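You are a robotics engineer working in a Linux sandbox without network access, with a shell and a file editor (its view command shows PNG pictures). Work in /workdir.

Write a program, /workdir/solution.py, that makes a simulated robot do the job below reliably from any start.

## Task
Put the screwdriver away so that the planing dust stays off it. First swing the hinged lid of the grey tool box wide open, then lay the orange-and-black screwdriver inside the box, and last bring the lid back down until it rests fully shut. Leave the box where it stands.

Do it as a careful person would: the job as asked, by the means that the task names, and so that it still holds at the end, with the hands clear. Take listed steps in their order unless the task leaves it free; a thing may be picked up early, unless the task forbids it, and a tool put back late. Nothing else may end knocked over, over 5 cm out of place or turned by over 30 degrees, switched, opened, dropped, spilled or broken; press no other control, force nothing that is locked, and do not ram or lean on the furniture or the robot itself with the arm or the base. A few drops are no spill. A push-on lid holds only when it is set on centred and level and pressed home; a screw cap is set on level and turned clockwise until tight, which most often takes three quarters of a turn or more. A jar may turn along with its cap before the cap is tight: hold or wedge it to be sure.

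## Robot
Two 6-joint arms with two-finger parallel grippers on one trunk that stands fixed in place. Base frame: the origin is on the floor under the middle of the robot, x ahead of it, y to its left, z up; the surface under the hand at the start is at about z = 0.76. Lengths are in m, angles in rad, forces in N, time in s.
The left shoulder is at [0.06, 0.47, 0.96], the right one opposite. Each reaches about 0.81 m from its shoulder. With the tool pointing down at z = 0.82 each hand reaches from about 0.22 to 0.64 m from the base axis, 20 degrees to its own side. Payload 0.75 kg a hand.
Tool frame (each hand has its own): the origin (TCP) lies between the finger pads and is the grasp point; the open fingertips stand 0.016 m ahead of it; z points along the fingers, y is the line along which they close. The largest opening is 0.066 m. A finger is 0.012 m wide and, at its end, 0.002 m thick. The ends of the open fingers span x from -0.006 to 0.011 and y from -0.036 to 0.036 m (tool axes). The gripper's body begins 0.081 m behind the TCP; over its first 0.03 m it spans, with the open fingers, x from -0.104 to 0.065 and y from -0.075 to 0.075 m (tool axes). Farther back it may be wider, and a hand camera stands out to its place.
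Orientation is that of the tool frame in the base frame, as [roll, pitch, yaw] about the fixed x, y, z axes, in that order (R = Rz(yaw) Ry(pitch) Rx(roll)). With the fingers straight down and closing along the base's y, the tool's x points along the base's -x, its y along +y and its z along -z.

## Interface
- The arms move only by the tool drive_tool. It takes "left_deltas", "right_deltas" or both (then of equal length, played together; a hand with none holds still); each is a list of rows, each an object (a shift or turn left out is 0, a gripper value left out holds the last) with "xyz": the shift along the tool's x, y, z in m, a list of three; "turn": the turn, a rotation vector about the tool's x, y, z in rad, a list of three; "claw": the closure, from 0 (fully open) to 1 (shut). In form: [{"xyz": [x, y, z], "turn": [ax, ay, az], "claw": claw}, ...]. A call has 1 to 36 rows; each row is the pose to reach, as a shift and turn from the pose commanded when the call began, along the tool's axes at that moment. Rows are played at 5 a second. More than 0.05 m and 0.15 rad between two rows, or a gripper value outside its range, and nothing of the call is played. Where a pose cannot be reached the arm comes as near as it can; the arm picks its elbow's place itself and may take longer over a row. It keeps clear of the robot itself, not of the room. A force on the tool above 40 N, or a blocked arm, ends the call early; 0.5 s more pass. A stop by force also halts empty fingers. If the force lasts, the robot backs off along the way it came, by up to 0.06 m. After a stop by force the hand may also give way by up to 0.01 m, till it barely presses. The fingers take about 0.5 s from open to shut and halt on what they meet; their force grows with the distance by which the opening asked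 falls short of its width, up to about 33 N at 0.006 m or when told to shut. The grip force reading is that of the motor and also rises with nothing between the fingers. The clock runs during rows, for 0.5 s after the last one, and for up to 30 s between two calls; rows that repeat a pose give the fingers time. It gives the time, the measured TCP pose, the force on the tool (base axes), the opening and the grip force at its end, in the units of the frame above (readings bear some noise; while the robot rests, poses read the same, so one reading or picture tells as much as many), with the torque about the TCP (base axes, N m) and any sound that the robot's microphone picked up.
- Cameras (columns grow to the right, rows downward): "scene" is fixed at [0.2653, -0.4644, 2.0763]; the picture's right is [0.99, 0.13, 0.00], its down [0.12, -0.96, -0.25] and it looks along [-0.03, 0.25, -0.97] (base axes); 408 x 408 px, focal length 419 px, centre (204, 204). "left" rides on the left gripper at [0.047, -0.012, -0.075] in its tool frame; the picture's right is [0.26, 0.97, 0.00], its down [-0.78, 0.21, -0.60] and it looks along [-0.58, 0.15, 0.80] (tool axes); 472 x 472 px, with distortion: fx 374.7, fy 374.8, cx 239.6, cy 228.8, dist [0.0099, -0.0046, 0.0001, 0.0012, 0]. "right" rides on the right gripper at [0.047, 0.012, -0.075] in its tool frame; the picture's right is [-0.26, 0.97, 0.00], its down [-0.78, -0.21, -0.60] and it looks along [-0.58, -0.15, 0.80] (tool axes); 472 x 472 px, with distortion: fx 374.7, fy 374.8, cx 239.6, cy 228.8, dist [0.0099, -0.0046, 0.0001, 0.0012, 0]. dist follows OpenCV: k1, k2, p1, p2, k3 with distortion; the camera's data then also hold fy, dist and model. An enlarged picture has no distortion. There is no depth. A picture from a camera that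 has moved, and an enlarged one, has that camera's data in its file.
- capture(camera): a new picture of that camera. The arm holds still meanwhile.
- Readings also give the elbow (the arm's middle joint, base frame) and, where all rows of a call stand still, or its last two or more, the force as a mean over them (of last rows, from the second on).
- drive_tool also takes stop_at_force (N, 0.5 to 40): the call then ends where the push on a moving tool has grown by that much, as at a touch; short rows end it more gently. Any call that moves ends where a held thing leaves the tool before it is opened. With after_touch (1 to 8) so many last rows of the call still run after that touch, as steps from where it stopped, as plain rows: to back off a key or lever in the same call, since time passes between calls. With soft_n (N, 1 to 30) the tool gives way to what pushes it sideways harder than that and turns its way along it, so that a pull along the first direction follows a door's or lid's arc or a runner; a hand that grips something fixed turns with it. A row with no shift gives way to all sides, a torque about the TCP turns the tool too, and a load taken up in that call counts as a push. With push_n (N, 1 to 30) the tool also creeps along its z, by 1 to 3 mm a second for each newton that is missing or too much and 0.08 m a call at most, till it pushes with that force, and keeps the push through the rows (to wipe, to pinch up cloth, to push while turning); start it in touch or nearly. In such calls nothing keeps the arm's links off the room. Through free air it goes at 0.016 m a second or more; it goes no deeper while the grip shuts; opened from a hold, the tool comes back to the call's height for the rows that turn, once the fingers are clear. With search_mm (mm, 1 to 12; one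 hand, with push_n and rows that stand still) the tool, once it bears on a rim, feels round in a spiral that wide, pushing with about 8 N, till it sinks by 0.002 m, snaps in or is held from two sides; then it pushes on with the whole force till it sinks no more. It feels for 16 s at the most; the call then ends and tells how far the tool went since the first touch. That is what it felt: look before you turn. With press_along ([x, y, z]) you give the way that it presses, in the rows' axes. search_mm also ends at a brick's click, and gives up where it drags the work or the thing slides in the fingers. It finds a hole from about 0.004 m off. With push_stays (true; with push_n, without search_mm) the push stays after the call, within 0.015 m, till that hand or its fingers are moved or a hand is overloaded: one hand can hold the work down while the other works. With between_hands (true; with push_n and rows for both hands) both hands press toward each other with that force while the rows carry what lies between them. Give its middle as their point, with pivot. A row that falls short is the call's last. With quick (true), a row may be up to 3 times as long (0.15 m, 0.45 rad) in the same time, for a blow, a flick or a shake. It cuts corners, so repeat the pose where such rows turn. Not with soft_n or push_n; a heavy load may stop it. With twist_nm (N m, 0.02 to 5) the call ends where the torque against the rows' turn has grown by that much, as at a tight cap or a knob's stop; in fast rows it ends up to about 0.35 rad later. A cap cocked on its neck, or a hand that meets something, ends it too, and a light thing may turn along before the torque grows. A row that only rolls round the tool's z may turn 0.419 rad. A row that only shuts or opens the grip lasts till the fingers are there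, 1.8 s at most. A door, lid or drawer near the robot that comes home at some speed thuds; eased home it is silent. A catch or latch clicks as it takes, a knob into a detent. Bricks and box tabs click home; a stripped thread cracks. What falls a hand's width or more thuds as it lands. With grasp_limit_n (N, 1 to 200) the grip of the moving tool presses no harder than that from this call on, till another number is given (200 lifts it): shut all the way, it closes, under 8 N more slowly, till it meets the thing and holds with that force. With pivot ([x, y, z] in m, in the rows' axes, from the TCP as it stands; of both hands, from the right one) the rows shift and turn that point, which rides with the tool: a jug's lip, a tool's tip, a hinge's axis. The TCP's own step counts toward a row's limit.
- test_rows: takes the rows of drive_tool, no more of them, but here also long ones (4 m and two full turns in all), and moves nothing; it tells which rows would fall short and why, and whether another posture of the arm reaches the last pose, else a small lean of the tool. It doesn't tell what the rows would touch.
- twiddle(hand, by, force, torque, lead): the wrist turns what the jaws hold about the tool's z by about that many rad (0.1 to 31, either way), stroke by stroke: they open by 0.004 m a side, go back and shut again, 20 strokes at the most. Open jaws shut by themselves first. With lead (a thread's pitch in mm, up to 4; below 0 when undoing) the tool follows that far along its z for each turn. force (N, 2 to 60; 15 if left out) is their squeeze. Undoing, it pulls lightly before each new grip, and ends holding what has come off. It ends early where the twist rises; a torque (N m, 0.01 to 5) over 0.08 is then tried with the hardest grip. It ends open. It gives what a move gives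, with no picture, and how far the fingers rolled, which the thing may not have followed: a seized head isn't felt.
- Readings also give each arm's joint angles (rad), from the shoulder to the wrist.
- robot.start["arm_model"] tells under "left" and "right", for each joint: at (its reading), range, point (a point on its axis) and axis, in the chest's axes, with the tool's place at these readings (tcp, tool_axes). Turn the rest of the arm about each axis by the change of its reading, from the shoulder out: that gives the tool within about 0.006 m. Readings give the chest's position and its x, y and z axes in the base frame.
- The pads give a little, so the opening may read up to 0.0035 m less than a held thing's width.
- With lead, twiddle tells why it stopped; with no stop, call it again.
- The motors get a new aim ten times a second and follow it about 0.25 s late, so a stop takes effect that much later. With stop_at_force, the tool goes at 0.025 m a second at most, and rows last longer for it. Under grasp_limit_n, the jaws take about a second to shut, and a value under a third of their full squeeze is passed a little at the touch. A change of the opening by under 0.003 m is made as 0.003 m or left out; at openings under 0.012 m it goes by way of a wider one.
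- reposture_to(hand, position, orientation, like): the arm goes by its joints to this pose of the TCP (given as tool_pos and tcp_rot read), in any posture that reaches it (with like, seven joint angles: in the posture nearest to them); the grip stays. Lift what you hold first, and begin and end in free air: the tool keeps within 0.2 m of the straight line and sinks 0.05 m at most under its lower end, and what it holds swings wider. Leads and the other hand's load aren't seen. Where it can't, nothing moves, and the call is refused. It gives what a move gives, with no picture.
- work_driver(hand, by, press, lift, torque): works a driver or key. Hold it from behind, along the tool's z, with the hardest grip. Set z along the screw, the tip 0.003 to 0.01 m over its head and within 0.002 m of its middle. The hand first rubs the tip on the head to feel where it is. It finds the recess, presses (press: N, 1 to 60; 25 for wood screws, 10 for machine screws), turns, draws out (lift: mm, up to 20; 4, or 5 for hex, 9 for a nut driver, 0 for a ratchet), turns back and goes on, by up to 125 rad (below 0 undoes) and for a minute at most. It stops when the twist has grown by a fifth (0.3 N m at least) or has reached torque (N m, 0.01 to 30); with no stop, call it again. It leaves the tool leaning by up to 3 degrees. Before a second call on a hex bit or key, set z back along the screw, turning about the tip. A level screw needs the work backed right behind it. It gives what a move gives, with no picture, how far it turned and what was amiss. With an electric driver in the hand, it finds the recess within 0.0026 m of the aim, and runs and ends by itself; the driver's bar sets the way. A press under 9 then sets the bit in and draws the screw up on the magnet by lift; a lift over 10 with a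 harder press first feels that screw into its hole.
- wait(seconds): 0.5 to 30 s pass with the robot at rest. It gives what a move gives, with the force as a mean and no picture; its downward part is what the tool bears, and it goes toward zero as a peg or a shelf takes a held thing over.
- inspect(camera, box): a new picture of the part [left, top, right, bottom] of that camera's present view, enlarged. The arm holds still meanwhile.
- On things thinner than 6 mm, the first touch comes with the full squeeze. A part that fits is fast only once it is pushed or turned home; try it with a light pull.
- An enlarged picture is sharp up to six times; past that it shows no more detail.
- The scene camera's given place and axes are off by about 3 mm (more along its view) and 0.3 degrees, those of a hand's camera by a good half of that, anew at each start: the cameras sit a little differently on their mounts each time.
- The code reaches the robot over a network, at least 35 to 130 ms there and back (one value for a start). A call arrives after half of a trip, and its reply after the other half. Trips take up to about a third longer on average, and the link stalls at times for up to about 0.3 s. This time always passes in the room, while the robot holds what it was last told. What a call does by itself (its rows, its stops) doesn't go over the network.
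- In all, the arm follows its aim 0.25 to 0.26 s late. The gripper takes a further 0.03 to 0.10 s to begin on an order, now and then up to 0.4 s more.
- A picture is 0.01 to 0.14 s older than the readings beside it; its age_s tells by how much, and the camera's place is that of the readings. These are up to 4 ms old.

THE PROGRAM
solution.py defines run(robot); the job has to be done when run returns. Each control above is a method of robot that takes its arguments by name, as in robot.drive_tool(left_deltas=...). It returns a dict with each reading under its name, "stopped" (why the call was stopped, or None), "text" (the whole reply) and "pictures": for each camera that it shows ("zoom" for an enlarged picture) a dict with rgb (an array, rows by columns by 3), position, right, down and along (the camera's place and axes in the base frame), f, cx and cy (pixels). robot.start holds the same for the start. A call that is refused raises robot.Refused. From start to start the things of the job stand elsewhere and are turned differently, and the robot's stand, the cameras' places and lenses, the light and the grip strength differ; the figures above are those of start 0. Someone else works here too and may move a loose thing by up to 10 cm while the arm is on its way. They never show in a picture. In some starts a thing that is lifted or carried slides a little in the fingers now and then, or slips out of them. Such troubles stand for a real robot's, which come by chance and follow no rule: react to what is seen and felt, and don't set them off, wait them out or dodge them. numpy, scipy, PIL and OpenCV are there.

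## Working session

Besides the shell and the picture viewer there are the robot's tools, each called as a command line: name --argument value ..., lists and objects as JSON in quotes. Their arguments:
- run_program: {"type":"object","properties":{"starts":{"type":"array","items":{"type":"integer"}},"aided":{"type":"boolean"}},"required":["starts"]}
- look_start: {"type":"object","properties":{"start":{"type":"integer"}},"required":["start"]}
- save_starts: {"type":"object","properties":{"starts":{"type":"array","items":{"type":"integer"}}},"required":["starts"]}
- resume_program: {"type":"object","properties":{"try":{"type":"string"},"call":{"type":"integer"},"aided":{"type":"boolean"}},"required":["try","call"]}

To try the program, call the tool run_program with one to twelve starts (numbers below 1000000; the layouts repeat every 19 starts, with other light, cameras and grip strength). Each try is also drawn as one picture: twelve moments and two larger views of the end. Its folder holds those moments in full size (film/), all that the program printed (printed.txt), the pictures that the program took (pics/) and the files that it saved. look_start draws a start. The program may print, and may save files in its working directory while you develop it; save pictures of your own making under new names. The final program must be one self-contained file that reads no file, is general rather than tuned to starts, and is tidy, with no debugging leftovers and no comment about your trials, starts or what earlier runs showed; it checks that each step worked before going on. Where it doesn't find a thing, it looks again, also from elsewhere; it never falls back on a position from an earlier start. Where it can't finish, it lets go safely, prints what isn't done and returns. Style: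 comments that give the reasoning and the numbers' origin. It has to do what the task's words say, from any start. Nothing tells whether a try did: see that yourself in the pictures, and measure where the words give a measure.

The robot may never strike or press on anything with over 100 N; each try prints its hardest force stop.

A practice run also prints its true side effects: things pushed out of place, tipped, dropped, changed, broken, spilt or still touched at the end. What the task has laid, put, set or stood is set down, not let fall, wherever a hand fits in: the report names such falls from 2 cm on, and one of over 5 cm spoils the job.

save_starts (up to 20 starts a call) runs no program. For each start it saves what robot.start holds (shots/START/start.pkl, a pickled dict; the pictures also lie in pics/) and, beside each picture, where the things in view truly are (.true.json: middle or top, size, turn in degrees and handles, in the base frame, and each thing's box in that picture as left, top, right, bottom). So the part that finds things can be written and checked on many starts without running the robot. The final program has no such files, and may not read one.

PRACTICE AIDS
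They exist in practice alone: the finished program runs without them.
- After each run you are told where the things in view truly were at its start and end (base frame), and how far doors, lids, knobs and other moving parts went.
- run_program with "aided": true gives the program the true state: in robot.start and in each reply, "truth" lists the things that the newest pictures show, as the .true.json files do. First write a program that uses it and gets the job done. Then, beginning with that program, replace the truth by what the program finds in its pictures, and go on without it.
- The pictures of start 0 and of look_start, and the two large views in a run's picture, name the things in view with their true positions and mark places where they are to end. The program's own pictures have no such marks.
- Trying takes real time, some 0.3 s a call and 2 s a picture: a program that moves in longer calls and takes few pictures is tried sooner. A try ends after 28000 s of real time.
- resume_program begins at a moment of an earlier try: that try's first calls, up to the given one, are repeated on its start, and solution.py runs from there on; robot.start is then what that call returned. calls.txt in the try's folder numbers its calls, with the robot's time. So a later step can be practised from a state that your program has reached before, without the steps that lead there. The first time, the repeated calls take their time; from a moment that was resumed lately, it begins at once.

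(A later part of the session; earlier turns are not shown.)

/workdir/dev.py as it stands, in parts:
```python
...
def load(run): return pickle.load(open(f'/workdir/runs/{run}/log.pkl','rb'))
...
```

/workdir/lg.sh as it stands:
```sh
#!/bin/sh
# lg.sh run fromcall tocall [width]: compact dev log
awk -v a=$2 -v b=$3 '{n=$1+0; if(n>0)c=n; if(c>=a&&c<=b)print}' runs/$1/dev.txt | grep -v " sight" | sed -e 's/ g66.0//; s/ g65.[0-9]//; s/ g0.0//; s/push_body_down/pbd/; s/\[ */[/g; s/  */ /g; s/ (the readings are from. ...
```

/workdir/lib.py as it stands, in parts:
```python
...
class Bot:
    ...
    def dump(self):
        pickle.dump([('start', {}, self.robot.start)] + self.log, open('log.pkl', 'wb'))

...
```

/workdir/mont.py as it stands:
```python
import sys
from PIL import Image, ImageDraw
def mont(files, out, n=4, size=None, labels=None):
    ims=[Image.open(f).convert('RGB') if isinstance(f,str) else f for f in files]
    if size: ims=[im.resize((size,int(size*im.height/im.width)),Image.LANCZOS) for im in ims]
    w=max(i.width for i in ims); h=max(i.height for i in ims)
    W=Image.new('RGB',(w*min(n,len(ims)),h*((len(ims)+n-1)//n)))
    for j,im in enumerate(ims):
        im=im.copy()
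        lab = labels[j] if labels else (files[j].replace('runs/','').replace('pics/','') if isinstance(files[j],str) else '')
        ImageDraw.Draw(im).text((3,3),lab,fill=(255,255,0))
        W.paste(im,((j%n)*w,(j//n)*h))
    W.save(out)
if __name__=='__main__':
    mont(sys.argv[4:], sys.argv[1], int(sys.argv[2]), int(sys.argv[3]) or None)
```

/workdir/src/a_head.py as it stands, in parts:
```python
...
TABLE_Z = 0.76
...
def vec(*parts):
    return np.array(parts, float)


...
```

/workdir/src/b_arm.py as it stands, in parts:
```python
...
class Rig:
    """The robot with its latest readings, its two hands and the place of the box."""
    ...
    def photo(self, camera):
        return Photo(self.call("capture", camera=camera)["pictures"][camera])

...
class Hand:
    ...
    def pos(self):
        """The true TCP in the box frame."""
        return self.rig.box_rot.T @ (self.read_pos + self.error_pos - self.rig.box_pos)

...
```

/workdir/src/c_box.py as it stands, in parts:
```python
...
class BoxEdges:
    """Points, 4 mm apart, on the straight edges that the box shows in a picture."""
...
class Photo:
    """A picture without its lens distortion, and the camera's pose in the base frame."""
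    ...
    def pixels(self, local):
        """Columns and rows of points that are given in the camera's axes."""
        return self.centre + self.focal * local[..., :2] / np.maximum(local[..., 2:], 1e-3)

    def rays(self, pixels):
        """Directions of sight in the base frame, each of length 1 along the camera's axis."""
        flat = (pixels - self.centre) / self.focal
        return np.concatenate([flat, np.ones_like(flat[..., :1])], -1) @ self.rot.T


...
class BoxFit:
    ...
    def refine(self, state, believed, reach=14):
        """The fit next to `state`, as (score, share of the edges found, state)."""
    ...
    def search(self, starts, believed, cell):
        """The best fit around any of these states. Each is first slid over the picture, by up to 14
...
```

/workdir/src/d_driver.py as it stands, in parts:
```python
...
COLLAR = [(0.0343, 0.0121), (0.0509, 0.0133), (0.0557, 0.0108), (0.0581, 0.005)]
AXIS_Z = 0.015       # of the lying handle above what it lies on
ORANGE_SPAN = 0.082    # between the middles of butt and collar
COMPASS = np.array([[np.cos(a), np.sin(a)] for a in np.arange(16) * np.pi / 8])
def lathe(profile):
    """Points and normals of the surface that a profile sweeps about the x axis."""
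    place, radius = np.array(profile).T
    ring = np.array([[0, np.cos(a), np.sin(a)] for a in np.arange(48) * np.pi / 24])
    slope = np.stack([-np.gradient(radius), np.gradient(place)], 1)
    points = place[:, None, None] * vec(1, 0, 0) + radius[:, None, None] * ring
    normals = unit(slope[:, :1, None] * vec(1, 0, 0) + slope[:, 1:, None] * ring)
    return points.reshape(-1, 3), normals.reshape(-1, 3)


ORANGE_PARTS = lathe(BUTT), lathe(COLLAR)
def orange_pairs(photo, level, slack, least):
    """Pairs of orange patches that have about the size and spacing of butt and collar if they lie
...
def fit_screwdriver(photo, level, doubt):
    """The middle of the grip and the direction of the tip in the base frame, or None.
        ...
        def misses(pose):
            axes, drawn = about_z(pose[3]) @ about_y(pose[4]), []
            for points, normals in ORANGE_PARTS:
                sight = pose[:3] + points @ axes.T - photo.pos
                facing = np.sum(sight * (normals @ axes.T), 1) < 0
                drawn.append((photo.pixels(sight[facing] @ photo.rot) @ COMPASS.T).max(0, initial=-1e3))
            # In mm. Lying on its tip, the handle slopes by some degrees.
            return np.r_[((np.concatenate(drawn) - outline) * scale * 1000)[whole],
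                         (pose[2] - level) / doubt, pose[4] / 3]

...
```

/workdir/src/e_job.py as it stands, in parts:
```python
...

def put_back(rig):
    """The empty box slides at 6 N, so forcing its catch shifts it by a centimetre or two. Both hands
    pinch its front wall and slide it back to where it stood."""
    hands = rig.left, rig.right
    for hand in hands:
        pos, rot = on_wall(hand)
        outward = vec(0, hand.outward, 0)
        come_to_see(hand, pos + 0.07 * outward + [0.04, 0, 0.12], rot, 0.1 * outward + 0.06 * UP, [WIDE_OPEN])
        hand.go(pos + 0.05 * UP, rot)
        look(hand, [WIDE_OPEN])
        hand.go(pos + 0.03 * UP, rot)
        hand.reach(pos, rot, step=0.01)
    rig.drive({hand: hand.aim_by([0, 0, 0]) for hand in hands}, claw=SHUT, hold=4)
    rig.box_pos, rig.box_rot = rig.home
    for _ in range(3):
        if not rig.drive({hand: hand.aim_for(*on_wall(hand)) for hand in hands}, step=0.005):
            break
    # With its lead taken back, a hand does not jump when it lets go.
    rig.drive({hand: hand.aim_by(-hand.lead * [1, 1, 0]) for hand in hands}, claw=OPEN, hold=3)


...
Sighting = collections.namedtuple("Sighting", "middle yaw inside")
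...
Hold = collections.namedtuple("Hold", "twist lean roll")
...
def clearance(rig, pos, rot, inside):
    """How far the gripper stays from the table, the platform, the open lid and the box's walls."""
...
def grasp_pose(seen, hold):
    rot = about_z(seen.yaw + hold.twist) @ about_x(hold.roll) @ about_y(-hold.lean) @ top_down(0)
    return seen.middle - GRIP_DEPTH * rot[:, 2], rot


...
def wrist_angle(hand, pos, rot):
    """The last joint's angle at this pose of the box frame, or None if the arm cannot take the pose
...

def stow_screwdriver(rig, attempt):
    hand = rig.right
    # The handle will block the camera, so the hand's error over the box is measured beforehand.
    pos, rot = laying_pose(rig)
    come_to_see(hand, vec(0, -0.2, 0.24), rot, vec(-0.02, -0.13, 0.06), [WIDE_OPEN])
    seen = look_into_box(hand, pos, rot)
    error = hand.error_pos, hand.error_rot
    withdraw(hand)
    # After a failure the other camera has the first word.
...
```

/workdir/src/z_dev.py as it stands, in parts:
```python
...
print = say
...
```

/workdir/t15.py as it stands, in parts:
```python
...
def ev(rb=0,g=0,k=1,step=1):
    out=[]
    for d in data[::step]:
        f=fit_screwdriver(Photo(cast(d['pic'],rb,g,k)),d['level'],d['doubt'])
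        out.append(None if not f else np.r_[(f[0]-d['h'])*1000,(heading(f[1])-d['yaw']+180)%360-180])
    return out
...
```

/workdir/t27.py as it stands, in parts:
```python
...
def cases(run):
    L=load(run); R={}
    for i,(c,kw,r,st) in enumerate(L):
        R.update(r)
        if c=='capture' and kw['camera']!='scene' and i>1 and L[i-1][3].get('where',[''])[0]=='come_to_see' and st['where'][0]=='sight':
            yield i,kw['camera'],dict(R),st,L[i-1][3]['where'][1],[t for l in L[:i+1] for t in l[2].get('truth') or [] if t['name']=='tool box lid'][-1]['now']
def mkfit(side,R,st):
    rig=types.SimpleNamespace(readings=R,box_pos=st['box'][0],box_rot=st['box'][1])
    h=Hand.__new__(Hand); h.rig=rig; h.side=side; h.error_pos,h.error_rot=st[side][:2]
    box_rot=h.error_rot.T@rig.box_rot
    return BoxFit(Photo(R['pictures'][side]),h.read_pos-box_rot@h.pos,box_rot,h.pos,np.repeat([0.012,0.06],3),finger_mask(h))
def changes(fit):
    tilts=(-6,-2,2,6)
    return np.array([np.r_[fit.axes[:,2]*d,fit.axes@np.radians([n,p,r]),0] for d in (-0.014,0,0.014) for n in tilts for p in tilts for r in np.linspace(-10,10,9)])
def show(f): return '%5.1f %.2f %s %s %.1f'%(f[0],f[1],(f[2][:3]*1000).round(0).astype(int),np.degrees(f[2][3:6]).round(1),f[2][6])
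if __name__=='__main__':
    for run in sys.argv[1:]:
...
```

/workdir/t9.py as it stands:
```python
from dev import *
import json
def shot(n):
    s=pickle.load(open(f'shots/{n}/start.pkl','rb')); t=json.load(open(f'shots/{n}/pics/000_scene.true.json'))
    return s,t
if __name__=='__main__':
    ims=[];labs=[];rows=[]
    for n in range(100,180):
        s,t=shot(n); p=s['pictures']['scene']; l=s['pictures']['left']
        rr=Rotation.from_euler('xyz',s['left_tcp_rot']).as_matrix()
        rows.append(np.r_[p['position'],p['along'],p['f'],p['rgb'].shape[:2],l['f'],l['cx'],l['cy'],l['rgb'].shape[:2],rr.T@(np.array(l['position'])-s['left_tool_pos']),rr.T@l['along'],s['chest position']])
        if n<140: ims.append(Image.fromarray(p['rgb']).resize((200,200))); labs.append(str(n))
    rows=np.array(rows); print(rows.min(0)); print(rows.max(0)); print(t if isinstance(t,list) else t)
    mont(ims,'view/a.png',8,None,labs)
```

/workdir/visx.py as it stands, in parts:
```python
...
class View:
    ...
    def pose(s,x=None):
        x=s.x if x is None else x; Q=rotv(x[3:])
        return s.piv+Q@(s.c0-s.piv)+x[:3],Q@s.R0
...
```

View /workdir/view/a.png

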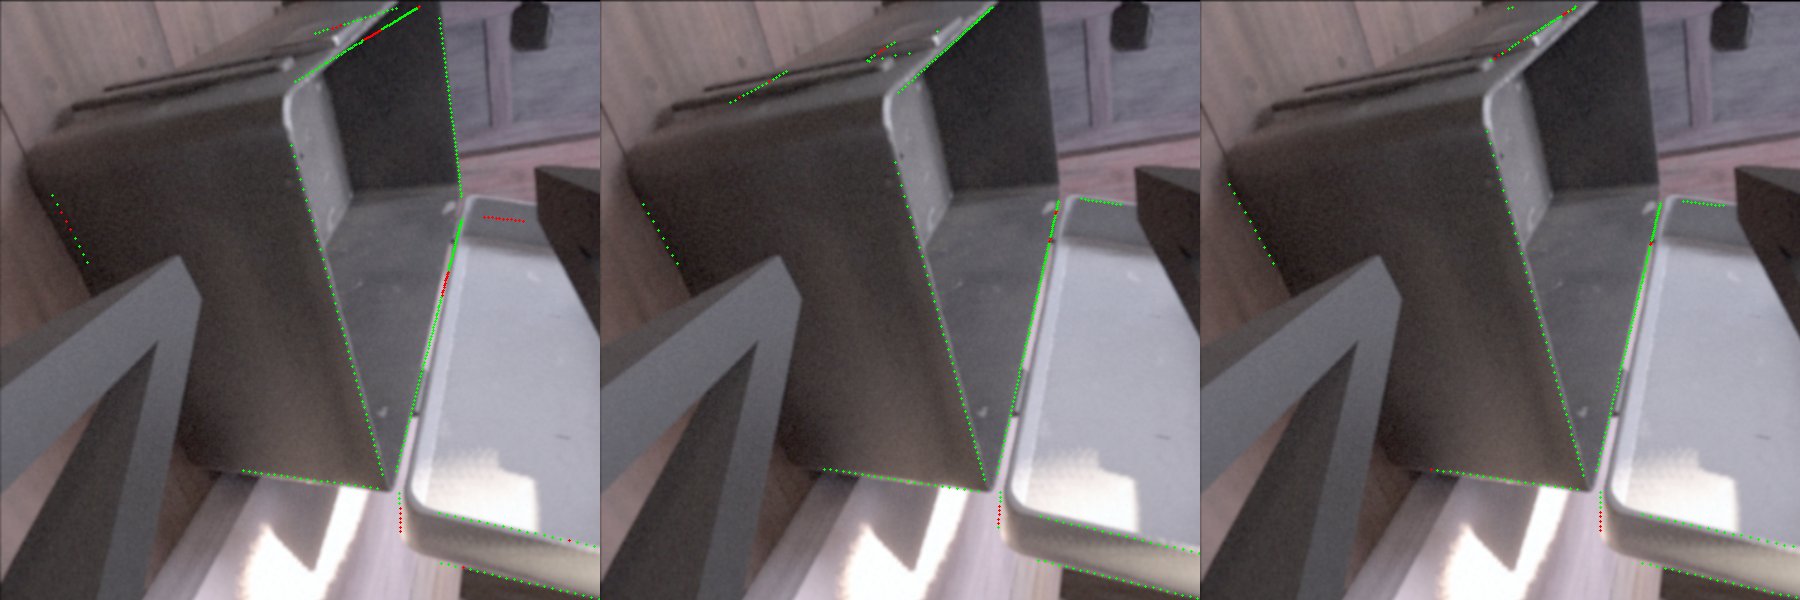

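```bash
cd /workdir; cat > t29.py <<'E'
from t27 import *
import dev
OLD=BoxEdges.walled_off
def lenient(eye,points,closed_z,open_z): return OLD(eye,points,closed_z,open_z-(0.0015 if closed_z<0.1 else 0))
def job(run):
    out=[]
    for i,side,R,st,where,lid in cases(run):
        if where not in ('see_end','stow_screwdriver','put_back'): continue
        fit=mkfit(side,R,st); g=np.r_[np.zeros(6),105 if lid>90 else 22]
        BoxEdges.walled_off=staticmethod(OLD); a=fit.search(g+changes(fit),g,3)
        BoxEdges.walled_off=staticmethod(lenient); b=fit.search(g+changes(fit),g,3)
        rng=np.random.default_rng(0)
        c=max([fit.refine(b[2]+rng.normal(size=7)*np.r_[fit.spread*0.7,1],g) for _ in range(100)]+[b],key=lambda f:f[0])
        out.append((run,i,side,where,lid,a,b,c))
    return out
if __name__=='__main__':
    runs=[g[5:] for p in sys.argv[1:] for g in sorted(glob.glob('runs/'+p))]
    with mp.Pool(2) as p: res=sum(p.map(job,runs),[])
    pickle.dump(res,open('t29.pkl','wb'))
    for w in ('see_end','stow_screwdriver','put_back'):
      for s in ('left','right'):
        rs=[r for r in res if r[3]==w and r[2]==s]
        if rs: print(w,s,len(rs),'old-new mm',np.percentile([np.linalg.norm(r[5][2][:3]-r[6][2][:3])*1000 for r in rs],[50,90,100]).round(1),'new-best',np.percentile([np.linalg.norm(r[7][2][:3]-r[6][2][:3])*1000 for r in rs],[50,90,100]).round(1))
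    for r in res:
        if max(np.linalg.norm(r[5][2][:3]-r[6][2][:3]),np.linalg.norm(r[7][2][:3]-r[6][2][:3]))>0.005: print(r[0][:12],r[1],r[2][0],r[3][:7],round(r[4]),'|',' | '.join(show(f) for f in r[5:]))
E
export OMP_NUM_THREADS=1 OPENBLAS_NUM_THREADS=1; time python3 t29.py '06[012]_*' '055_*'
```

```text
see_end left 66 old-new mm [0.1 3.8 7.5] new-best [ 0.1  4.2 14.6]
see_end right 30 old-new mm [ 0.   0.2 15.6] new-best [ 0.1  0.4 19.4]
stow_screwdriver right 86 old-new mm [0. 0. 0.] new-best [0.1 0.4 3.7]
put_back left 31 old-new mm [0. 0. 0.] new-best [0.1 5.7 6.2]
put_back right 31 old-new mm [0. 0. 0.] new-best [0.1 0.3 1. ]
060_start134 98 l put_bac 105 |  70.3 0.77 [ -5 -13   6] [-4.4  0.2  2.1] 103.7 |  70.3 0.77 [ -5 -13   6] [-4.4  0.2  2.1] 103.7 |  72.1 0.79 [ -5 -11   1] [-5.3  0.5  2.3] 103.8
060_start139 100 l put_bac 105 |  68.3 0.78 [-8 -6  5] [-1.8  1.4 -1.1] 105.0 |  68.3 0.78 [-8 -6  5] [-1.8  1.4 -1.1] 105.0 |  69.8 0.80 [-9 -4 -1] [-2.6  1.5 -1. ] 105.0
060_start142 95 l put_bac 105 |  52.5 0.78 [-3  2  1] [2.2 0.5 0.7] 105.0 |  52.5 0.78 [-3  2  1] [2.2 0.5 0.7] 105.0 |  52.8 0.74 [-7  5  4] [ 1.8 -1.6  0.8] 105.0
060_start150 76 l put_bac 105 |  67.1 0.73 [ -2 -13   7] [-5.2  0.2  4.7] 103.5 |  67.1 0.73 [ -2 -13   7] [-5.2  0.2  4.7] 103.5 |  73.1 0.79 [ -3 -11   1] [-6.   0.   4.8] 103.6
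061_start112 77 l see_end 24 |  78.7 0.78 [35 15 -7] [0.8 1.8 2.2] 23.5 |  86.1 0.81 [41 16 -7] [0.7 2.2 0.9] 24.1 |  86.5 0.80 [38 16 -7] [0.7 2.1 1.4] 23.9
062_start137 221 r see_end 105 |  79.8 0.73 [-2 -8  2] [-1.9 -1.8  4.4] 103.5 |  84.0 0.78 [ 6  4 -4] [-1.6 -2.1  3.2] 104.1 |  88.7 0.77 [-13   2  -3] [-1.8 -3.   1.2] 105.0
055_start117 68 l see_end 25 |  72.8 0.76 [38  8 11] [-4.2 -1.5  7. ] 24.3 |  72.9 0.76 [38  8 11] [-4.2 -1.5  7. ] 24.3 |  73.5 0.77 [32 10 16] [-2.8 -1.4  7.3] 24.2
055_start121 179 r see_end 105 |  92.4 0.83 [-7 -3  2] [-0.4 -1.4  1. ] 105.1 |  92.4 0.83 [-7 -3  2] [-0.4 -1.4  1. ] 105.1 |  92.4 0.82 [-1 -2  2] [-0.3 -1.3  1.3] 105.4
055_start122 204 l see_end 105 |  66.5 0.68 [6 6 5] [-1.1 -0.5  5.1] 106.3 |  71.0 0.72 [13  5  2] [-1.4 -1.2  4.3] 104.6 |  71.5 0.72 [7 6 6] [-0.9 -1.3  4.8] 104.3
055_start124 49 l see_end 24 |  86.8 0.80 [12 15 11] [-3.8  0.7  1.4] 23.6 |  86.7 0.80 [12 15 11] [-3.8  0.7  1.4] 23.6 |  88.8 0.77 [22 24 16] [-3.4  2.6 -1.9] 25.3
055_start132 173 l see_end 105 |  87.1 0.74 [-18  -6  -7] [1.9 1.8 0.1] 105.5 |  87.5 0.74 [-13  -8  -8] [ 1.8  1.7 -0.1] 105.2 |  87.5 0.74 [-14  -8  -8] [ 1.8  1.7 -0.1] 105.2
real	9m17.844s
user	16m32.385s
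sys	0m4.093s
```

```bash
cd /workdir; cat t23.py | head -20; cat > t30.py <<'E'
from dev import *
def rig_at(run,call):
    L=load(run); R={}
    for l in L[:call+1]: R.update(l[2])
    robot=types.SimpleNamespace(start=L[0][2]); rig=Rig(robot); rig.readings=R; st=L[call][3]; rig.box_pos,rig.box_rot=st['box']
    for h in (rig.left,rig.right): h.error_pos,h.error_rot,h.aim_pos,h.aim_rot=st[h.side]
    return rig,L
if __name__=='__main__':
    rig,L=rig_at('062_start134',371); print(np.degrees(rig.right.angles))
    seen=Sighting(vec(-46.4,-269.8,13.3)/1000,-174,False)
    for tw in (0,-10,10,-20,20,180):
        for lean,roll in ((0,-18),(-6,-18),(12,-18),(12,-24),(0,18)):
            h=Hold(tw,lean,roll); p=grasp_pose(seen,h); a=wrist_angle(rig.right,*p); print(tuple(h),round(clearance(rig,*p,False)*1000),a and round(np.degrees(a)),end=' | ')
        print()
    rig,L=rig_at('062_start148',204)
    Image.fromarray(np.hstack([L[i][2]['pictures']['right']['rgb'] for i in (186,204,206,208)])).save('view/a.png')
E
python3 t30.py
```

```text
from t9 import *
class FR:
    def __init__(s,R): s.start=R
def mk(n):
    s,t=shot(n); rig=Rig(FR(s)); b=[x for x in t['things'] if x['name']=='tool box'][0]
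    rig.box_pos=vec(*b['centre'][:2],0.76); rig.box_rot=about_z(b['yaw']+90); return rig
def margin(hand,pos,rot):
    p,r=hand.as_read(pos,rot); k=hand.kinematics; sh=k.points[1]; out=unit(p-0.2*r[:,2]-sh)
    slew = np.radians(heading(p - 0.2 * r[:, 2] - sh))
    for m in range(-40,101,5):
        if k.inverse(p+out*m/1000,r,[slew,0.3,1.8,0,1.4,0])[1]>0.001: return m-5
    return 100
if __name__=='__main__':
    rig=mk(100); k=rig.right.kinematics; print(np.degrees(k.low),np.degrees(k.high),k.points,k.axes,k.tcp)
    for n in range(114,133):
        rig=mk(n); st=stretch(rig); pos,rot=laying_pose(rig,15*st); h=rig.right
        print(n%19,'%.2f'%st,(pos*1000).round(),[margin(h,vec(*p),rot) for p in ((0,-0.2,0.24),pos+[0,-0.04,0.17],(-0.04,-0.33,.22),(0,pos[1],.18),(0,-.14,.17),(0,pos[1],.12),pos+[0,0,.11],pos+[0,-.04,.14],pos)])
[  31.283   15.298   85.886    4.813   72.708 -169.997]
(0, 0, -18) 18 None | (0, -6, -18) 21 None | (0, 12, -18) 12 None | (0, 12, -24) 22 None | (0, 0, 18) -34 -133 | 
(-10, 0, -18) 20 None | (-10, -6, -18) 20 None | (-10, 12, -18) 25 None | (-10, 12, -24) 30 None | (-10, 0, 18) -29 -126 | 
(10, 0, -18) 9 None | (10, -6, -18) 13 None | (10, 12, -18) 0 None | (10, 12, -24) 9 None | (10, 0, 18) -42 -140 | 
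(-20, 0, -18) 8 -168 | (-20, -6, -18) 11 -163 | (-20, 12, -18) 15 None | (-20, 12, -24) 25 None | (-20, 0, 18) -35 -119 | 
(20, 0, -18) 1 158 | (20, -6, -18) 7 None | (20, 12, -18) -10 164 | (20, 12, -24) -2 157 | (20, 0, 18) -47 -147 | 
(180, 0, -18) -38 47 | (180, -6, -18) -36 42 | (180, 12, -18) -38 61 | (180, 12, -24) -45 63 | (180, 0, 18) 14 -7 | 
```

View /workdir/view/a.png

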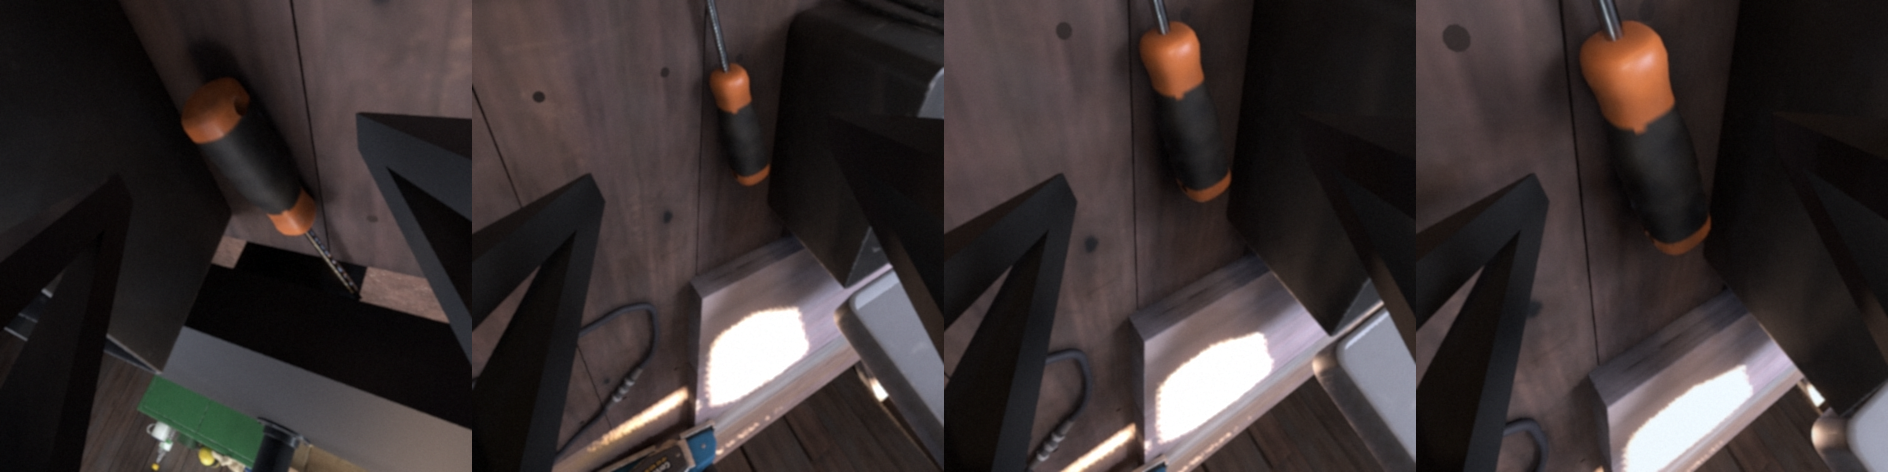

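```bash
cd /workdir; cat > t31.py <<'E'
from t30 import *
for call in (186,204,206,208):
    rig,L=rig_at('062_start148',call); h=rig.right; photo=Photo(L[call][2]['pictures']['right'])
    doubt=0.01+0.05*h.pos[2]; level=TABLE_Z+AXIS_Z-h.error_pos[2]
    for least in (0.3,0.42,0.56):
        ps=orange_pairs(photo,level,5,least); 
        P={id(p):p for pr in ps for p in pr}
        print(call,least,[(len(p[0]),p[0].mean(0).round(),round(len(p[0])*((level-photo.pos[2])/photo.rays(p[0].mean(0))[2]/photo.focal[0])**2*1e6)) for p in P.values()])
E
python3 t31.py; grep -n "sd_data\|fit_screwdriver" t*.py | cut -c1-140 | head
```

```text
186 0.3 [(2774, array([212., 112.]), 674), (977, array([293., 220.]), 359)]
186 0.42 [(2717, array([212., 112.]), 660), (950, array([293., 220.]), 349)]
186 0.56 [(2538, array([212., 110.]), 612), (807, array([294., 220.]), 294)]
204 0.3 [(1324, array([260.,  88.]), 700), (295, array([283., 177.]), 267), (93, array([170., 446.]), 298)]
204 0.42 [(1299, array([260.,  88.]), 687), (294, array([283., 177.]), 266)]
204 0.56 [(1232, array([260.,  88.]), 651), (280, array([283., 177.]), 253)]
206 0.3 [(3143, array([230.,  60.]), 673), (500, array([267., 190.]), 238)]
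206 0.42 [(3093, array([230.,  60.]), 663), (499, array([267., 190.]), 238)]
206 0.56 [(2970, array([230.,  60.]), 636), (479, array([268., 190.]), 228)]
208 0.3 [(6637, array([215.,  75.]), 631), (689, array([270., 241.]), 202)]
208 0.42 [(6530, array([214.,  76.]), 621), (687, array([270., 241.]), 201)]
208 0.56 [(6228, array([214.,  76.]), 592), (593, array([272., 240.]), 175)]
t14.py:15:print(len(data)); pickle.dump(data,open('sd_data.pkl','wb'))
t15.py:2:data=pickle.load(open('sd_data.pkl','rb'))
t15.py:9:        f=fit_screwdriver(Photo(cast(d['pic'],rb,g,k)),d['level'],d['doubt'])
t16.py:2:data=pickle.load(open('sd_data.pkl','rb')); a=pickle.load(open('old.pkl','rb')); b=pickle.load(open('new.pkl','rb'))
```

```bash
cd /workdir; cat > t31.py <<'E'
from t30 import *
LS=optimize.least_squares
def ls(*a,**k):
    f=LS(*a,**k); print('   miss %.2f'%np.mean(np.abs(f.fun)),f.x.round(3),f.nfev, f.fun.round(0).astype(int) if np.mean(np.abs(f.fun))<2.6 else ''); return f
optimize.least_squares=ls
for call in (206,208):
    rig,L=rig_at('062_start148',call); h=rig.right; photo=Photo(L[call][2]['pictures']['right'])
    doubt=0.01+0.05*h.pos[2]; level=TABLE_Z+AXIS_Z-h.error_pos[2]
    print(call,fit_screwdriver(photo,level,doubt))
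E
python3 t31.py; cat t15.py t16.py
```

```text
   miss 2.19 [ 0.316 -0.068  0.782 16.19  -5.134] 11 [ 4  1 -1 -4 -3  1  4  5  2 -1 -2 -2 -2  0  1  3  0  1  2  1  1  0  0 -1  2  5  7  7  5  3  1 -1  0 -2]
   miss 1.72 [   0.33    -0.061    0.778 -165.228    6.289] 30 [ 1  1  2  1  0  1  2  2  5  7  7  6  2  2  2  1  0  0  0 -2 -3  0  1  0 -1 -2 -2 -1 -2  0  0  1  0  2]
   miss 2.19 [ 0.316 -0.068  0.782 16.188 -5.159] 11 [ 3  1 -1 -4 -3  1  4  5  2 -1 -2 -2 -2  0  1  3  0  1  2  1  1  0  0 -1  2  5  7  7  5  3  1 -1  0 -2]
   miss 1.76 [   0.331   -0.061    0.778 -165.111    6.083] 30 [ 1  1  2  1  0  1  2  2  5  7  7  6  2  2  2  1  0  0  0 -2 -2  1  1  0 -1 -2 -2 -1 -2  0  0  1  0  2]
   miss 2.19 [ 0.316 -0.068  0.782 16.224 -5.067] 11 [ 3  1 -1 -4 -3  1  4  5  2 -1 -2 -2 -2  0  1  3  0  1  2  1  1  0  0 -1  2  5  7  8  5  3  1 -1  0 -2]
   miss 1.77 [   0.328   -0.064    0.781 -164.061    3.965] 28 [ 1  1  1  0  1  1  2  2  6  7  8  7  2  2  2  1  0  0  1 -1 -1  1  2  1  0 -1 -1  0 -2  1  0  1  0  1]
206 None
   miss 1.88 [ 0.313 -0.071  0.778 15.819 -4.966] 10 [ 3  1 -1 -3 -3  1  4  5  2 -1 -2 -2 -2  0  1  3  0  1  2  1  1  0  0 -1  1  3  5  5  3  2  1 -1  0 -2]
   miss 1.96 [   0.326   -0.066    0.776 -164.37     4.727] 12 [ 1  1  2  1  1  1  1  2  5  7  7  6  4  4  3  1  0 -1  0 -2 -2  1  2  2  0 -1 -1  0 -2  1  0  1  0  2]
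   miss 1.88 [ 0.313 -0.071  0.778 15.819 -4.966] 10 [ 3  1 -1 -3 -3  1  4  5  2 -1 -2 -2 -2  0  1  3  0  1  2  1  1  0  0 -1  1  3  5  5  3  2  1 -1  0 -2]
   miss 1.96 [   0.326   -0.066    0.776 -164.37     4.727] 12 [ 1  1  2  1  1  1  1  2  5  7  7  6  4  4  3  1  0 -1  0 -2 -2  1  2  2  0 -1 -1  0 -2  1  0  1  0  2]
   miss 1.97 [ 0.313 -0.07   0.778 16.069 -4.923] 10 [ 3  1 -1 -3 -2  1  4  5  2 -1 -2 -2 -2  0  1  3  0  1  2  2  1  0  0 -1  2  4  6  5  4  3  1 -1  0 -2]
   miss 2.17 [   0.326   -0.066    0.776 -164.123    4.538] 12 [ 1  1  2  1  1  1  1  2  6  9 10  7  5  4  3  2  0 -1  0 -2 -2  1  2  2  0 -1 -1  0 -2  1  0  1  0  2]
208 None
from dev import *
data=pickle.load(open('sd_data.pkl','rb'))
def cast(pic,rb,g,k):
    gain=np.exp(np.array([rb/2,g,-rb/2]))*k
    return dict(pic,rgb=np.clip(pic['rgb']*gain,0,255).astype('uint8'))
def ev(rb=0,g=0,k=1,step=1):
    out=[]
    for d in data[::step]:
        f=fit_screwdriver(Photo(cast(d['pic'],rb,g,k)),d['level'],d['doubt'])
        out.append(None if not f else np.r_[(f[0]-d['h'])*1000,(heading(f[1])-d['yaw']+180)%360-180])
    return out
if __name__=='__main__':
    t=time.time(); base=ev(); print('time',(time.time()-t)/len(data)); name=sys.argv[1]
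    pickle.dump(base,open(name+'.pkl','wb'))
    print('found',sum(b is not None for b in base),'of',len(base),'wrong',[(d['run'],d['i'],b.round()) for d,b in zip(data,base) if b is not None and (np.linalg.norm(b[:2])>45 or abs(b[3])>15)])
    for rb,g,k in ((-.7,0,1),(.6,0,1),(0,.25,1),(0,-.25,1),(0,0,.5),(0,0,1.7)):
        o=ev(rb,g,k,3); b3=base[::3]
        dd=np.array([a-b for a,b in zip(o,b3) if a is not None and b is not None]).reshape(-1,4)
        print(rb,g,k,'lost',sum(a is None and b is not None for a,b in zip(o,b3)),'of',sum(b is not None for b in b3),'extra',sum(a is not None and b is None for a,b in zip(o,b3)),'rms',np.sqrt((dd**2).mean(0)).round(1) if len(dd) else None)
from dev import *
data=pickle.load(open('sd_data.pkl','rb')); a=pickle.load(open('old.pkl','rb')); b=pickle.load(open('new.pkl','rb'))
dd=np.array([y-x for x,y in zip(a,b) if x is not None and y is not None]); print(dd.mean(0),dd.std(0),np.abs(dd).max(0))
print('lost',[(d['run'],d['i'],d['cam']) for d,x,y in zip(data,a,b) if x is not None and y is None])
print('gained',[(d['run'],d['i'],y.round()) for d,x,y in zip(data,a,b) if x is None and y is not None])
miss=[d for d,y in zip(data,b) if y is None and d['cam']!='scene']
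print(len(miss)); mont([Image.fromarray(d['pic']['rgb']) for d in miss],'view/a.png',6,250,[f"{d['run']} {d['i']} {d['where'][1]}" for d in miss])
```

```bash
cd /workdir; export OMP_NUM_THREADS=1 OPENBLAS_NUM_THREADS=1; python3 - <<'E'
from t15 import *
t=time.time(); pickle.dump(ev(),open('old.pkl','wb')); print(time.time()-t,len(data))
E
python3 - <<'E'
p='/workdir/src/d_driver.py'; s=open(p).read()
old='''AXIS_Z = 0.015 '''
new='''BULGE = (-0.018, 0.0175)    # the thickest part of the grip, which hides the butt from the tip's side
AXIS_Z = 0.015 '''
assert old in s; s=s.replace(old,new)
old='''    place, radius = np.array(profile).T
'''
new='''    place, radius = (np.interp(np.arange(3 * len(profile) - 2) / 3, range(len(profile)), column)
                     for column in np.transpose(profile))
'''
assert old in s; s=s.replace(old,new)
old='''            for points, normals in ORANGE_PARTS:
                sight = pose[:3] + points @ axes.T - photo.pos
                facing = np.sum(sight * (normals @ axes.T), 1) < 0
                drawn.append((photo.pixels(sight[facing] @ photo.rot) @ COMPASS.T).max(0, initial=-1e3))
'''
new='''            for points, normals in ORANGE_PARTS:
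                sight = points - (photo.pos - pose[:3]) @ axes
                back = (points[:, :1] - BULGE[0]) / (sight[:, :1] + 1e-9)    # the share of it to the bulge
                hidden = (back[:, 0] > 0) & (np.linalg.norm((points - back * sight)[:, 1:], axis=1) < BULGE[1])
                local = sight[(np.sum(sight * normals, 1) < 0) & ~hidden] @ axes.T @ photo.rot
                drawn.append((photo.pixels(local) @ COMPASS.T).max(0, initial=-1e3))
'''
assert old in s; s=s.replace(old,new)
open(p,'w').write(s)
E
cat > t31.py <<'E'
from t30 import *
import dev
LS=optimize.least_squares; M=[]
def ls(*a,**k):
    f=LS(*a,**k); M.append((round(np.mean(np.abs(f.fun)),2),round(f.x[3]))); return f
optimize.least_squares=ls
for B in ((-0.018,0.0),(-0.018,0.0175),(-0.022,0.0175),(-0.022,0.0185),(-0.018,0.019),(-0.024,0.017),(-0.014,0.019)):
  dev.BULGE=B; print(B,end=' ')
  for call in (186,204,206,208):
    rig,L=rig_at('062_start148',call); h=rig.right; photo=Photo(L[call][2]['pictures']['right'])
    doubt=0.01+0.05*h.pos[2]; level=TABLE_Z+AXIS_Z-h.error_pos[2]; M.clear()
    fit_screwdriver(photo,level,doubt); print(min(m for m in M if abs(m[1])>90),min(m for m in M if abs(m[1])<90),end=' | ')
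  print()
E
python3 t31.py
```

```text
37.76232981681824 297
(-0.018, 0.0) (np.float64(1.03), -164) (np.float64(2.17), 19) | (np.float64(1.76), -165) (np.float64(2.38), 16) | (np.float64(1.76), -165) (np.float64(2.23), 17) | (np.float64(1.92), -164) (np.float64(1.89), 16) | 
(-0.018, 0.0175) (np.float64(1.03), -164) (np.float64(2.17), 19) | (np.float64(1.76), -165) (np.float64(2.38), 16) | (np.float64(1.76), -165) (np.float64(2.23), 17) | (np.float64(1.92), -164) (np.float64(1.89), 16) | 
(-0.022, 0.0175) (np.float64(1.03), -164) (np.float64(2.17), 19) | (np.float64(1.77), -165) (np.float64(2.38), 16) | (np.float64(1.72), -165) (np.float64(2.23), 17) | (np.float64(1.41), -164) (np.float64(1.89), 16) | 
(-0.022, 0.0185) (np.float64(1.03), -164) (np.float64(2.17), 19) | (np.float64(1.48), -165) (np.float64(2.38), 16) | (np.float64(1.39), -164) (np.float64(2.23), 17) | (np.float64(1.05), -164) (np.float64(1.89), 16) | 
(-0.018, 0.019) (np.float64(1.03), -164) (np.float64(2.17), 19) | (np.float64(1.76), -165) (np.float64(2.38), 16) | (np.float64(1.72), -164) (np.float64(2.23), 17) | (np.float64(1.26), -164) (np.float64(1.89), 16) | 
(-0.024, 0.017) (np.float64(1.03), -164) (np.float64(2.17), 19) | (np.float64(1.63), -165) (np.float64(2.38), 16) | (np.float64(1.5), -164) (np.float64(2.23), 17) | (np.float64(1.26), -164) (np.float64(1.89), 16) | 
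(-0.014, 0.019) (np.float64(1.03), -164) (np.float64(2.17), 19) | (np.float64(1.76), -165) (np.float64(2.38), 16) | (np.float64(1.76), -165) (np.float64(2.23), 17) | (np.float64(1.92), -164) (np.float64(1.89), 16) | 
```

```bash
cd /workdir; export OMP_NUM_THREADS=1 OPENBLAS_NUM_THREADS=1; sed -i 's/^BULGE = (-0.018, 0.0175)/BULGE = (-0.022, 0.0185)/' src/d_driver.py; python3 - <<'E'
from t15 import *
t=time.time(); b=ev(); pickle.dump(b,open('new.pkl','wb')); print(time.time()-t,len(data))
a=pickle.load(open('old.pkl','rb'))
dd=np.array([y-x for x,y in zip(a,b) if x is not None and y is not None]); print(len(dd),dd.mean(0),dd.std(0),np.abs(dd).max(0))
print('lost',[(d['run'],d['i'],d['cam']) for d,x,y in zip(data,a,b) if x is not None and y is None])
print('gained',[(d['run'],d['i'],y.round()) for d,x,y in zip(data,a,b) if x is None and y is not None])
E
```

```text
56.46970343589783 297
275 [-0.005  0.004 -0.173  0.005] [0.078 0.066 0.292 0.042] [0.609 0.518 1.892 0.255]
lost []
gained []
```

```bash
cd /workdir; python3 - <<'E'
import pickle
L=pickle.load(open('runs/062_start134/log.pkl','rb'))
print([t for t in L[0][2]['truth'] if 'screw' in t['name']])
E
n=$(grep -n "did not give" runs/062_start134/dev.txt | cut -d: -f1); c=$(head -$n runs/062_start134/dev.txt | grep -o "^[0-9]*" | tail -1); echo $c; ./lg.sh 062_start134 14 125 175 | sed -e 's/ r \[[^]]*\] p[0-9]* lag/ r lag/' | cut -c1-165
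```

```text
[{'name': 'cross screwdriver', 'centre': [0.373, -0.444, 0.775], 'size': [0.204, 0.034, 0.031], 'yaw': -98.0, 'tilt': 0, 'foot_top_z': [0.76, 0.791], 'handles': [[0.38, -0.388, 0.775]]}]
142

14 open_lid r lag [0 1 -1] F [2 -2 6] |[0.333, 0.064] -81 t0 lid -0.0
16 __init__ l [-130 -10 159] p6 lag [1 -1 3] F [0 4 4] |[0.333, 0.064] -81 t0 lid -0.0
18 __init__ l [-130 -10 153] p6 lag [1 -2 5] F [2 16 5] |[0.333, 0.064] -81 t0 lid -0.0
20 __init__ l [-119 -10 151] p6 lag [2 -2 7] F [-2 -6 1] |[0.333, 0.064] -81 t0 lid -0.0
22 __init__ l [-118 -10 150] p6 lag [3 -2 7] F [-3 -5 2] |[0.333, 0.064] -81 t0 lid -0.0
24 __init__ l [-118 -14 149] p5 lag [5 -1 7] F [-5 -3 1] |[0.333, 0.064] -81 t0 lid -0.0
26 __init__ l [-118 -15 149] p6 lag [7 0 8] F [-6 -4 1] |[0.333, 0.064] -81 t0 lid -0.0
28 __init__ l [-115 -16 149] p6 lag [7 1 8] F [-5 -8 0] |[0.336, 0.064] -81 t0 lid -0.0
30 step l [-118 -17 149] p6 lag [6 -1 20] F [-7 -15 -9] |[0.337, 0.064] -80 t0 lid -0.0
31 step l [-117 -18 154] p6 lag [5 -2 26] F [-2 1 -12] |[0.339, 0.064] -80 t0 lid -0.0
32 step l [-115 -21 159] p6 lag [4 -3 31] F [-2 3 -14] |[0.34, 0.064] -80 t0 lid 0.1
33 step l [-112 -22 165] p6 lag [1 -5 36] F [-1 2 -18] |[0.342, 0.064] -80 t1 lid 0.1 |1.5 -0.0 0.0,-16
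35 step l [-110 -24 171] p6 lag [-1 -4 37] F [-1 -13 -19] |[0.342, 0.063] -79 t3 lid 0.1 |3.1 -0.0 0.0,-16
37 step l [-109 -26 177] p6 lag [-1 -4 38] F [0 -10 -20] |[0.341, 0.061] -79 t5 lid 0.1 |4.8 0.0 0.0,-16
39 pbd r lag [2 3 4] F [-12 -5 2] |[0.341, 0.061] -79 t5 lid 0.1 |4.9 0.0 0.0,-16
41 pbd r lag [0 2 1] F [2 -2 7] |[0.341, 0.061] -79 t5 lid 0.1
42 pbd r lag [2 3 3] F [-5 -5 4] |[0.341, 0.061] -79 t5 lid 0.1
43 pbd l [-109 -27 179] p6 lag [-2 -4 36] F [1 -8 -18] r lag [1 3 1] F [-3 -4 5] |[0.341, 0.061] -79 t5 lid 0.1 |5.3 0.0 0.0,-16
45 pbd l [-109 -27 179] p6 lag [-2 -4 35] F [2 -4 -18] r lag [2 2 1] F [-4 -5 5] |[0.341, 0.061] -79 t5 lid 0.1 |5.4 0.0 0.0,-16
47 pbd l [-109 -27 180] p6 lag [-2 -4 35] F [2 -4 -17] r lag [1 2 1] F [0 -4 5] |[0.34, 0.06] -78 t5 lid 0.1 |5.6 0.0 0.0,-16
49 pbd l [-109 -27 180] p6 lag [-1 -5 34] F [2 -1 -17] r lag [1 2 2] F [-1 -3 6] |[0.34, 0.06] -78 t6 lid 0.1 |5.7 0.0 0.0,-16
51 pbd l [-109 -27 181] p6 lag [-1 -5 34] F [1 -2 -16] r lag [1 2 2] F [1 -3 7] |[0.34, 0.061] -78 t6 lid 0.1 |5.8 -0.0 0.0,-16
53 pbd l [-109 -27 181] p6 lag [-2 -5 34] F [3 5 -15] r lag [1 2 3] F [0 -3 7] |[0.34, 0.061] -78 t6 lid 0.1 |5.9 -0.0 0.1,-17
55 pbd l [-109 -28 183] p6 lag [-2 -5 32] F [1 7 -14] r lag [1 3 2] F [1 -3 7] |[0.34, 0.061] -78 t6 lid 0.1 |6.3 -0.0 0.2,-17
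57 pbd l [-109 -28 183] p6 lag [-2 -5 32] F [2 3 -15] r lag [1 3 1] F [1 -4 7] |[0.34, 0.061] -77 t6 lid 0.1 |6.4 -0.0 0.4,-17
59 pbd l [-109 -28 183] p6 lag [-1 -5 32] F [1 1 -13] r lag [1 2 2] F [1 -4 7] |[0.34, 0.062] -77 t7 lid 0.1 |6.5 -0.0 0.9,-17
61 pbd l [-108 -29 184] p6 lag [0 -5 31] F [1 1 -14] r lag [2 3 2] F [0 -5 6] |[0.34, 0.062] -77 t7 lid 0.1 |6.6 -0.0 1.1,-17
63 pbd r lag [2 1 7] F [5 6 -4] |[0.34, 0.062] -77 t7 lid 0.1
64 pbd r lag [2 0 11] F [11 8 -9] |[0.34, 0.062] -77 t7 lid 0.1
65 pbd r lag [2 -1 10] F [11 6 -7] |[0.339, 0.061] -77 t7 lid 0.1 |6.8 0.0 1.3,-17
67 pbd r lag [2 2 3] F [-11 -5 1] |[0.339, 0.061] -77 t7 lid 0.1 |6.9 0.0 1.0,-17
69 pbd r lag [2 3 1] F [-4 -5 4] |[0.339, 0.061] -77 t7 lid 0.1
70 pbd r lag [4 2 3] F [-8 -8 2] |[0.339, 0.061] -77 t7 lid 0.1
71 pbd l [-109 -30 186] p6 lag [1 -4 29] F [0 9 -12] r lag [3 2 2] F [-6 -6 4] |[0.339, 0.061] -77 t7 lid 0.1 |7.2 0.0 1.2,-17
73 pbd l [-108 -30 186] p6 lag [2 -4 29] F [-2 5 -12] r lag [2 2 1] F [-3 -4 6] |[0.339, 0.061] -77 t7 lid 0.1 |7.3 -0.0 1.2,-17
75 pbd l [-108 -30 186] p6 lag [3 -4 28] F [-2 1 -11] r lag [1 2 0] F [-1 -2 5] |[0.339, 0.06] -77 t7 lid 0.1 |7.3 -0.0 1.1,-17
77 pbd l [-108 -31 187] p6 lag [3 -3 28] F [-3 0 -11] r lag [1 2 0] F [2 -2 6] |[0.34, 0.06] -76 t8 lid 0.1 |7.4 -0.0 1.3,-17
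79 pbd l [-107 -32 187] p6 lag [4 -3 28] F [-3 -2 -11] r lag [1 1 1] F [0 -1 6] |[0.34, 0.059] -76 t8 lid 0.1 |7.4 -0.0 1.1,-17
81 pbd l [-106 -32 187] p6 lag [4 -3 28] F [-5 2 -12] r lag [0 2 0] F [2 -2 6] |[0.341, 0.059] -76 t8 lid 0.1 |7.6 -0.0 1.4,-17
83 pbd l [-105 -33 188] p6 lag [4 -3 27] F [-2 3 -10] r lag [1 2 2] F [2 -2 6] |[0.342, 0.059] -76 t8 lid 0.1 |7.7 -0.0 1.6,-17
85 pbd l [-104 -34 188] p6 lag [5 -2 27] F [-4 -1 -9] r lag [0 2 1] F [2 -1 6] |[0.342, 0.059] -76 t8 lid 0.1 |7.7 -0.0 1.1,-17
87 pbd l [-103 -34 188] p6 lag [5 -2 26] F [-4 2 -9] r lag [1 2 1] F [-1 -2 6] |[0.343, 0.059] -76 t8 lid 0.1 |7.9 -0.0 1.4,-17
89 pbd l [-103 -34 189] p6 lag [6 -2 26] F [-3 4 -9] r lag [1 1 1] F [2 -2 6] |[0.344, 0.059] -76 t8 lid 0.1 |7.9 -0.0 1.4,-17
91 pbd l [-101 -35 189] p6 lag [6 -2 26] F [-5 -2 -10] r lag [1 1 2] F [-3 -4 6] |[0.344, 0.058] -75 t8 lid 0.1 |8.1 -0.0 1.5,-17
93 pbd l [-101 -35 189] p6 lag [7 -2 26] F [-5 0 -10] r lag [0 1 1] F [1 -2 5] |[0.345, 0.058] -75 t8 lid 0.1 |8.1 -0.0 0.9,-17
95 pbd r lag [0 0 7] F [3 4 0] |[0.345, 0.058] -75 t9 lid 0.1
96 pbd r lag [1 1 13] F [10 7 -9] |[0.345, 0.058] -75 t9 lid 0.1
97 pbd r lag [3 1 11] F [10 4 -5] |[0.346, 0.058] -75 t9 lid 0.1 |8.3 -0.0 1.2,-17
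99 pbd r lag [3 4 3] F [-11 -4 0] |[0.346, 0.058] -75 t9 lid 0.1 |8.4 -0.0 1.1,-17
101 pbd r lag [1 2 1] F [-3 -3 5] |[0.346, 0.058] -75 t9 lid 0.1
102 pbd r lag [3 4 4] F [-10 -8 4] |[0.346, 0.058] -75 t9 lid 0.1
103 pbd l [-98 -36 191] p6 lag [6 -2 24] F [-5 0 -9] r lag [2 3 3] F [-5 -6 5] |[0.346, 0.058] -75 t9 lid 0.1 |8.5 -0.0 1.2,-17
105 pbd l [-97 -37 191] p6 lag [5 -2 24] F [-5 4 -8] r lag [1 3 3] F [-4 -3 4] |[0.348, 0.058] -75 t9 lid 0.1 |8.6 -0.0 1.0,-17
107 pbd l [-96 -37 191] p6 lag [6 -2 24] F [-4 4 -8] r lag [3 3 2] F [-2 -4 4] |[0.348, 0.058] -75 t9 lid 0.1 |8.7 -0.0 0.8,-17
109 pbd l [-96 -37 192] p6 lag [6 -2 23] F [-4 10 -6] r lag [2 3 2] F [-4 -5 4] |[0.349, 0.058] -75 t9 lid 0.1 |8.9 -0.0 1.0,-17
111 pbd l [-94 -38 192] p6 lag [5 -1 22] F [-3 10 -6] r lag [1 2 2] F [0 -4 6] |[0.35, 0.058] -74 t9 lid 0.1 |8.9 -0.0 1.0,-17
113 pbd l [-93 -38 193] p6 lag [5 -1 22] F [-5 3 -8] r lag [1 2 1] F [-2 -2 5] |[0.35, 0.058] -74 t10 lid 0.1 |9.1 -0.0 0.9,-17
115 pbd l [-93 -39 193] p6 lag [6 -2 22] F [-4 4 -7] r lag [1 2 1] F [-1 -2 6] |[0.351, 0.057] -74 t10 lid 0.1 |9.0 -0.0 1.0,-17
117 pbd l [-92 -39 193] p6 lag [6 -1 22] F [-4 5 -6] r lag [0 3 0] F [1 -2 6] |[0.351, 0.057] -74 t10 lid 0.1 |9.2 -0.0 1.0,-17
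119 pbd l [-91 -39 193] p6 lag [6 -2 22] F [-5 7 -5] r lag [0 2 1] F [3 -2 7] |[0.352, 0.057] -74 t10 lid 0.1 |9.2 -0.0 1.0,-17
121 pbd l [-90 -40 194] p6 lag [6 -1 21] F [-5 9 -6] r lag [0 2 1] F [1 -1 6] |[0.353, 0.057] -74 t10 lid 0.1 |9.3 -0.0 0.7,-18
123 pbd l [-89 -40 194] p6 lag [6 -1 21] F [-5 9 -6] r lag [1 1 1] F [2 -1 6] |[0.353, 0.057] -74 t10 lid 0.1 |9.4 -0.0 0.9,-17
125 pbd l [-88 -41 194] p6 lag [6 -1 21] F [-4 4 -6] r lag [1 2 0] F [1 -1 5] |[0.354, 0.057] -74 t10 lid 0.1 |9.4 -0.0 1.0,-17
```

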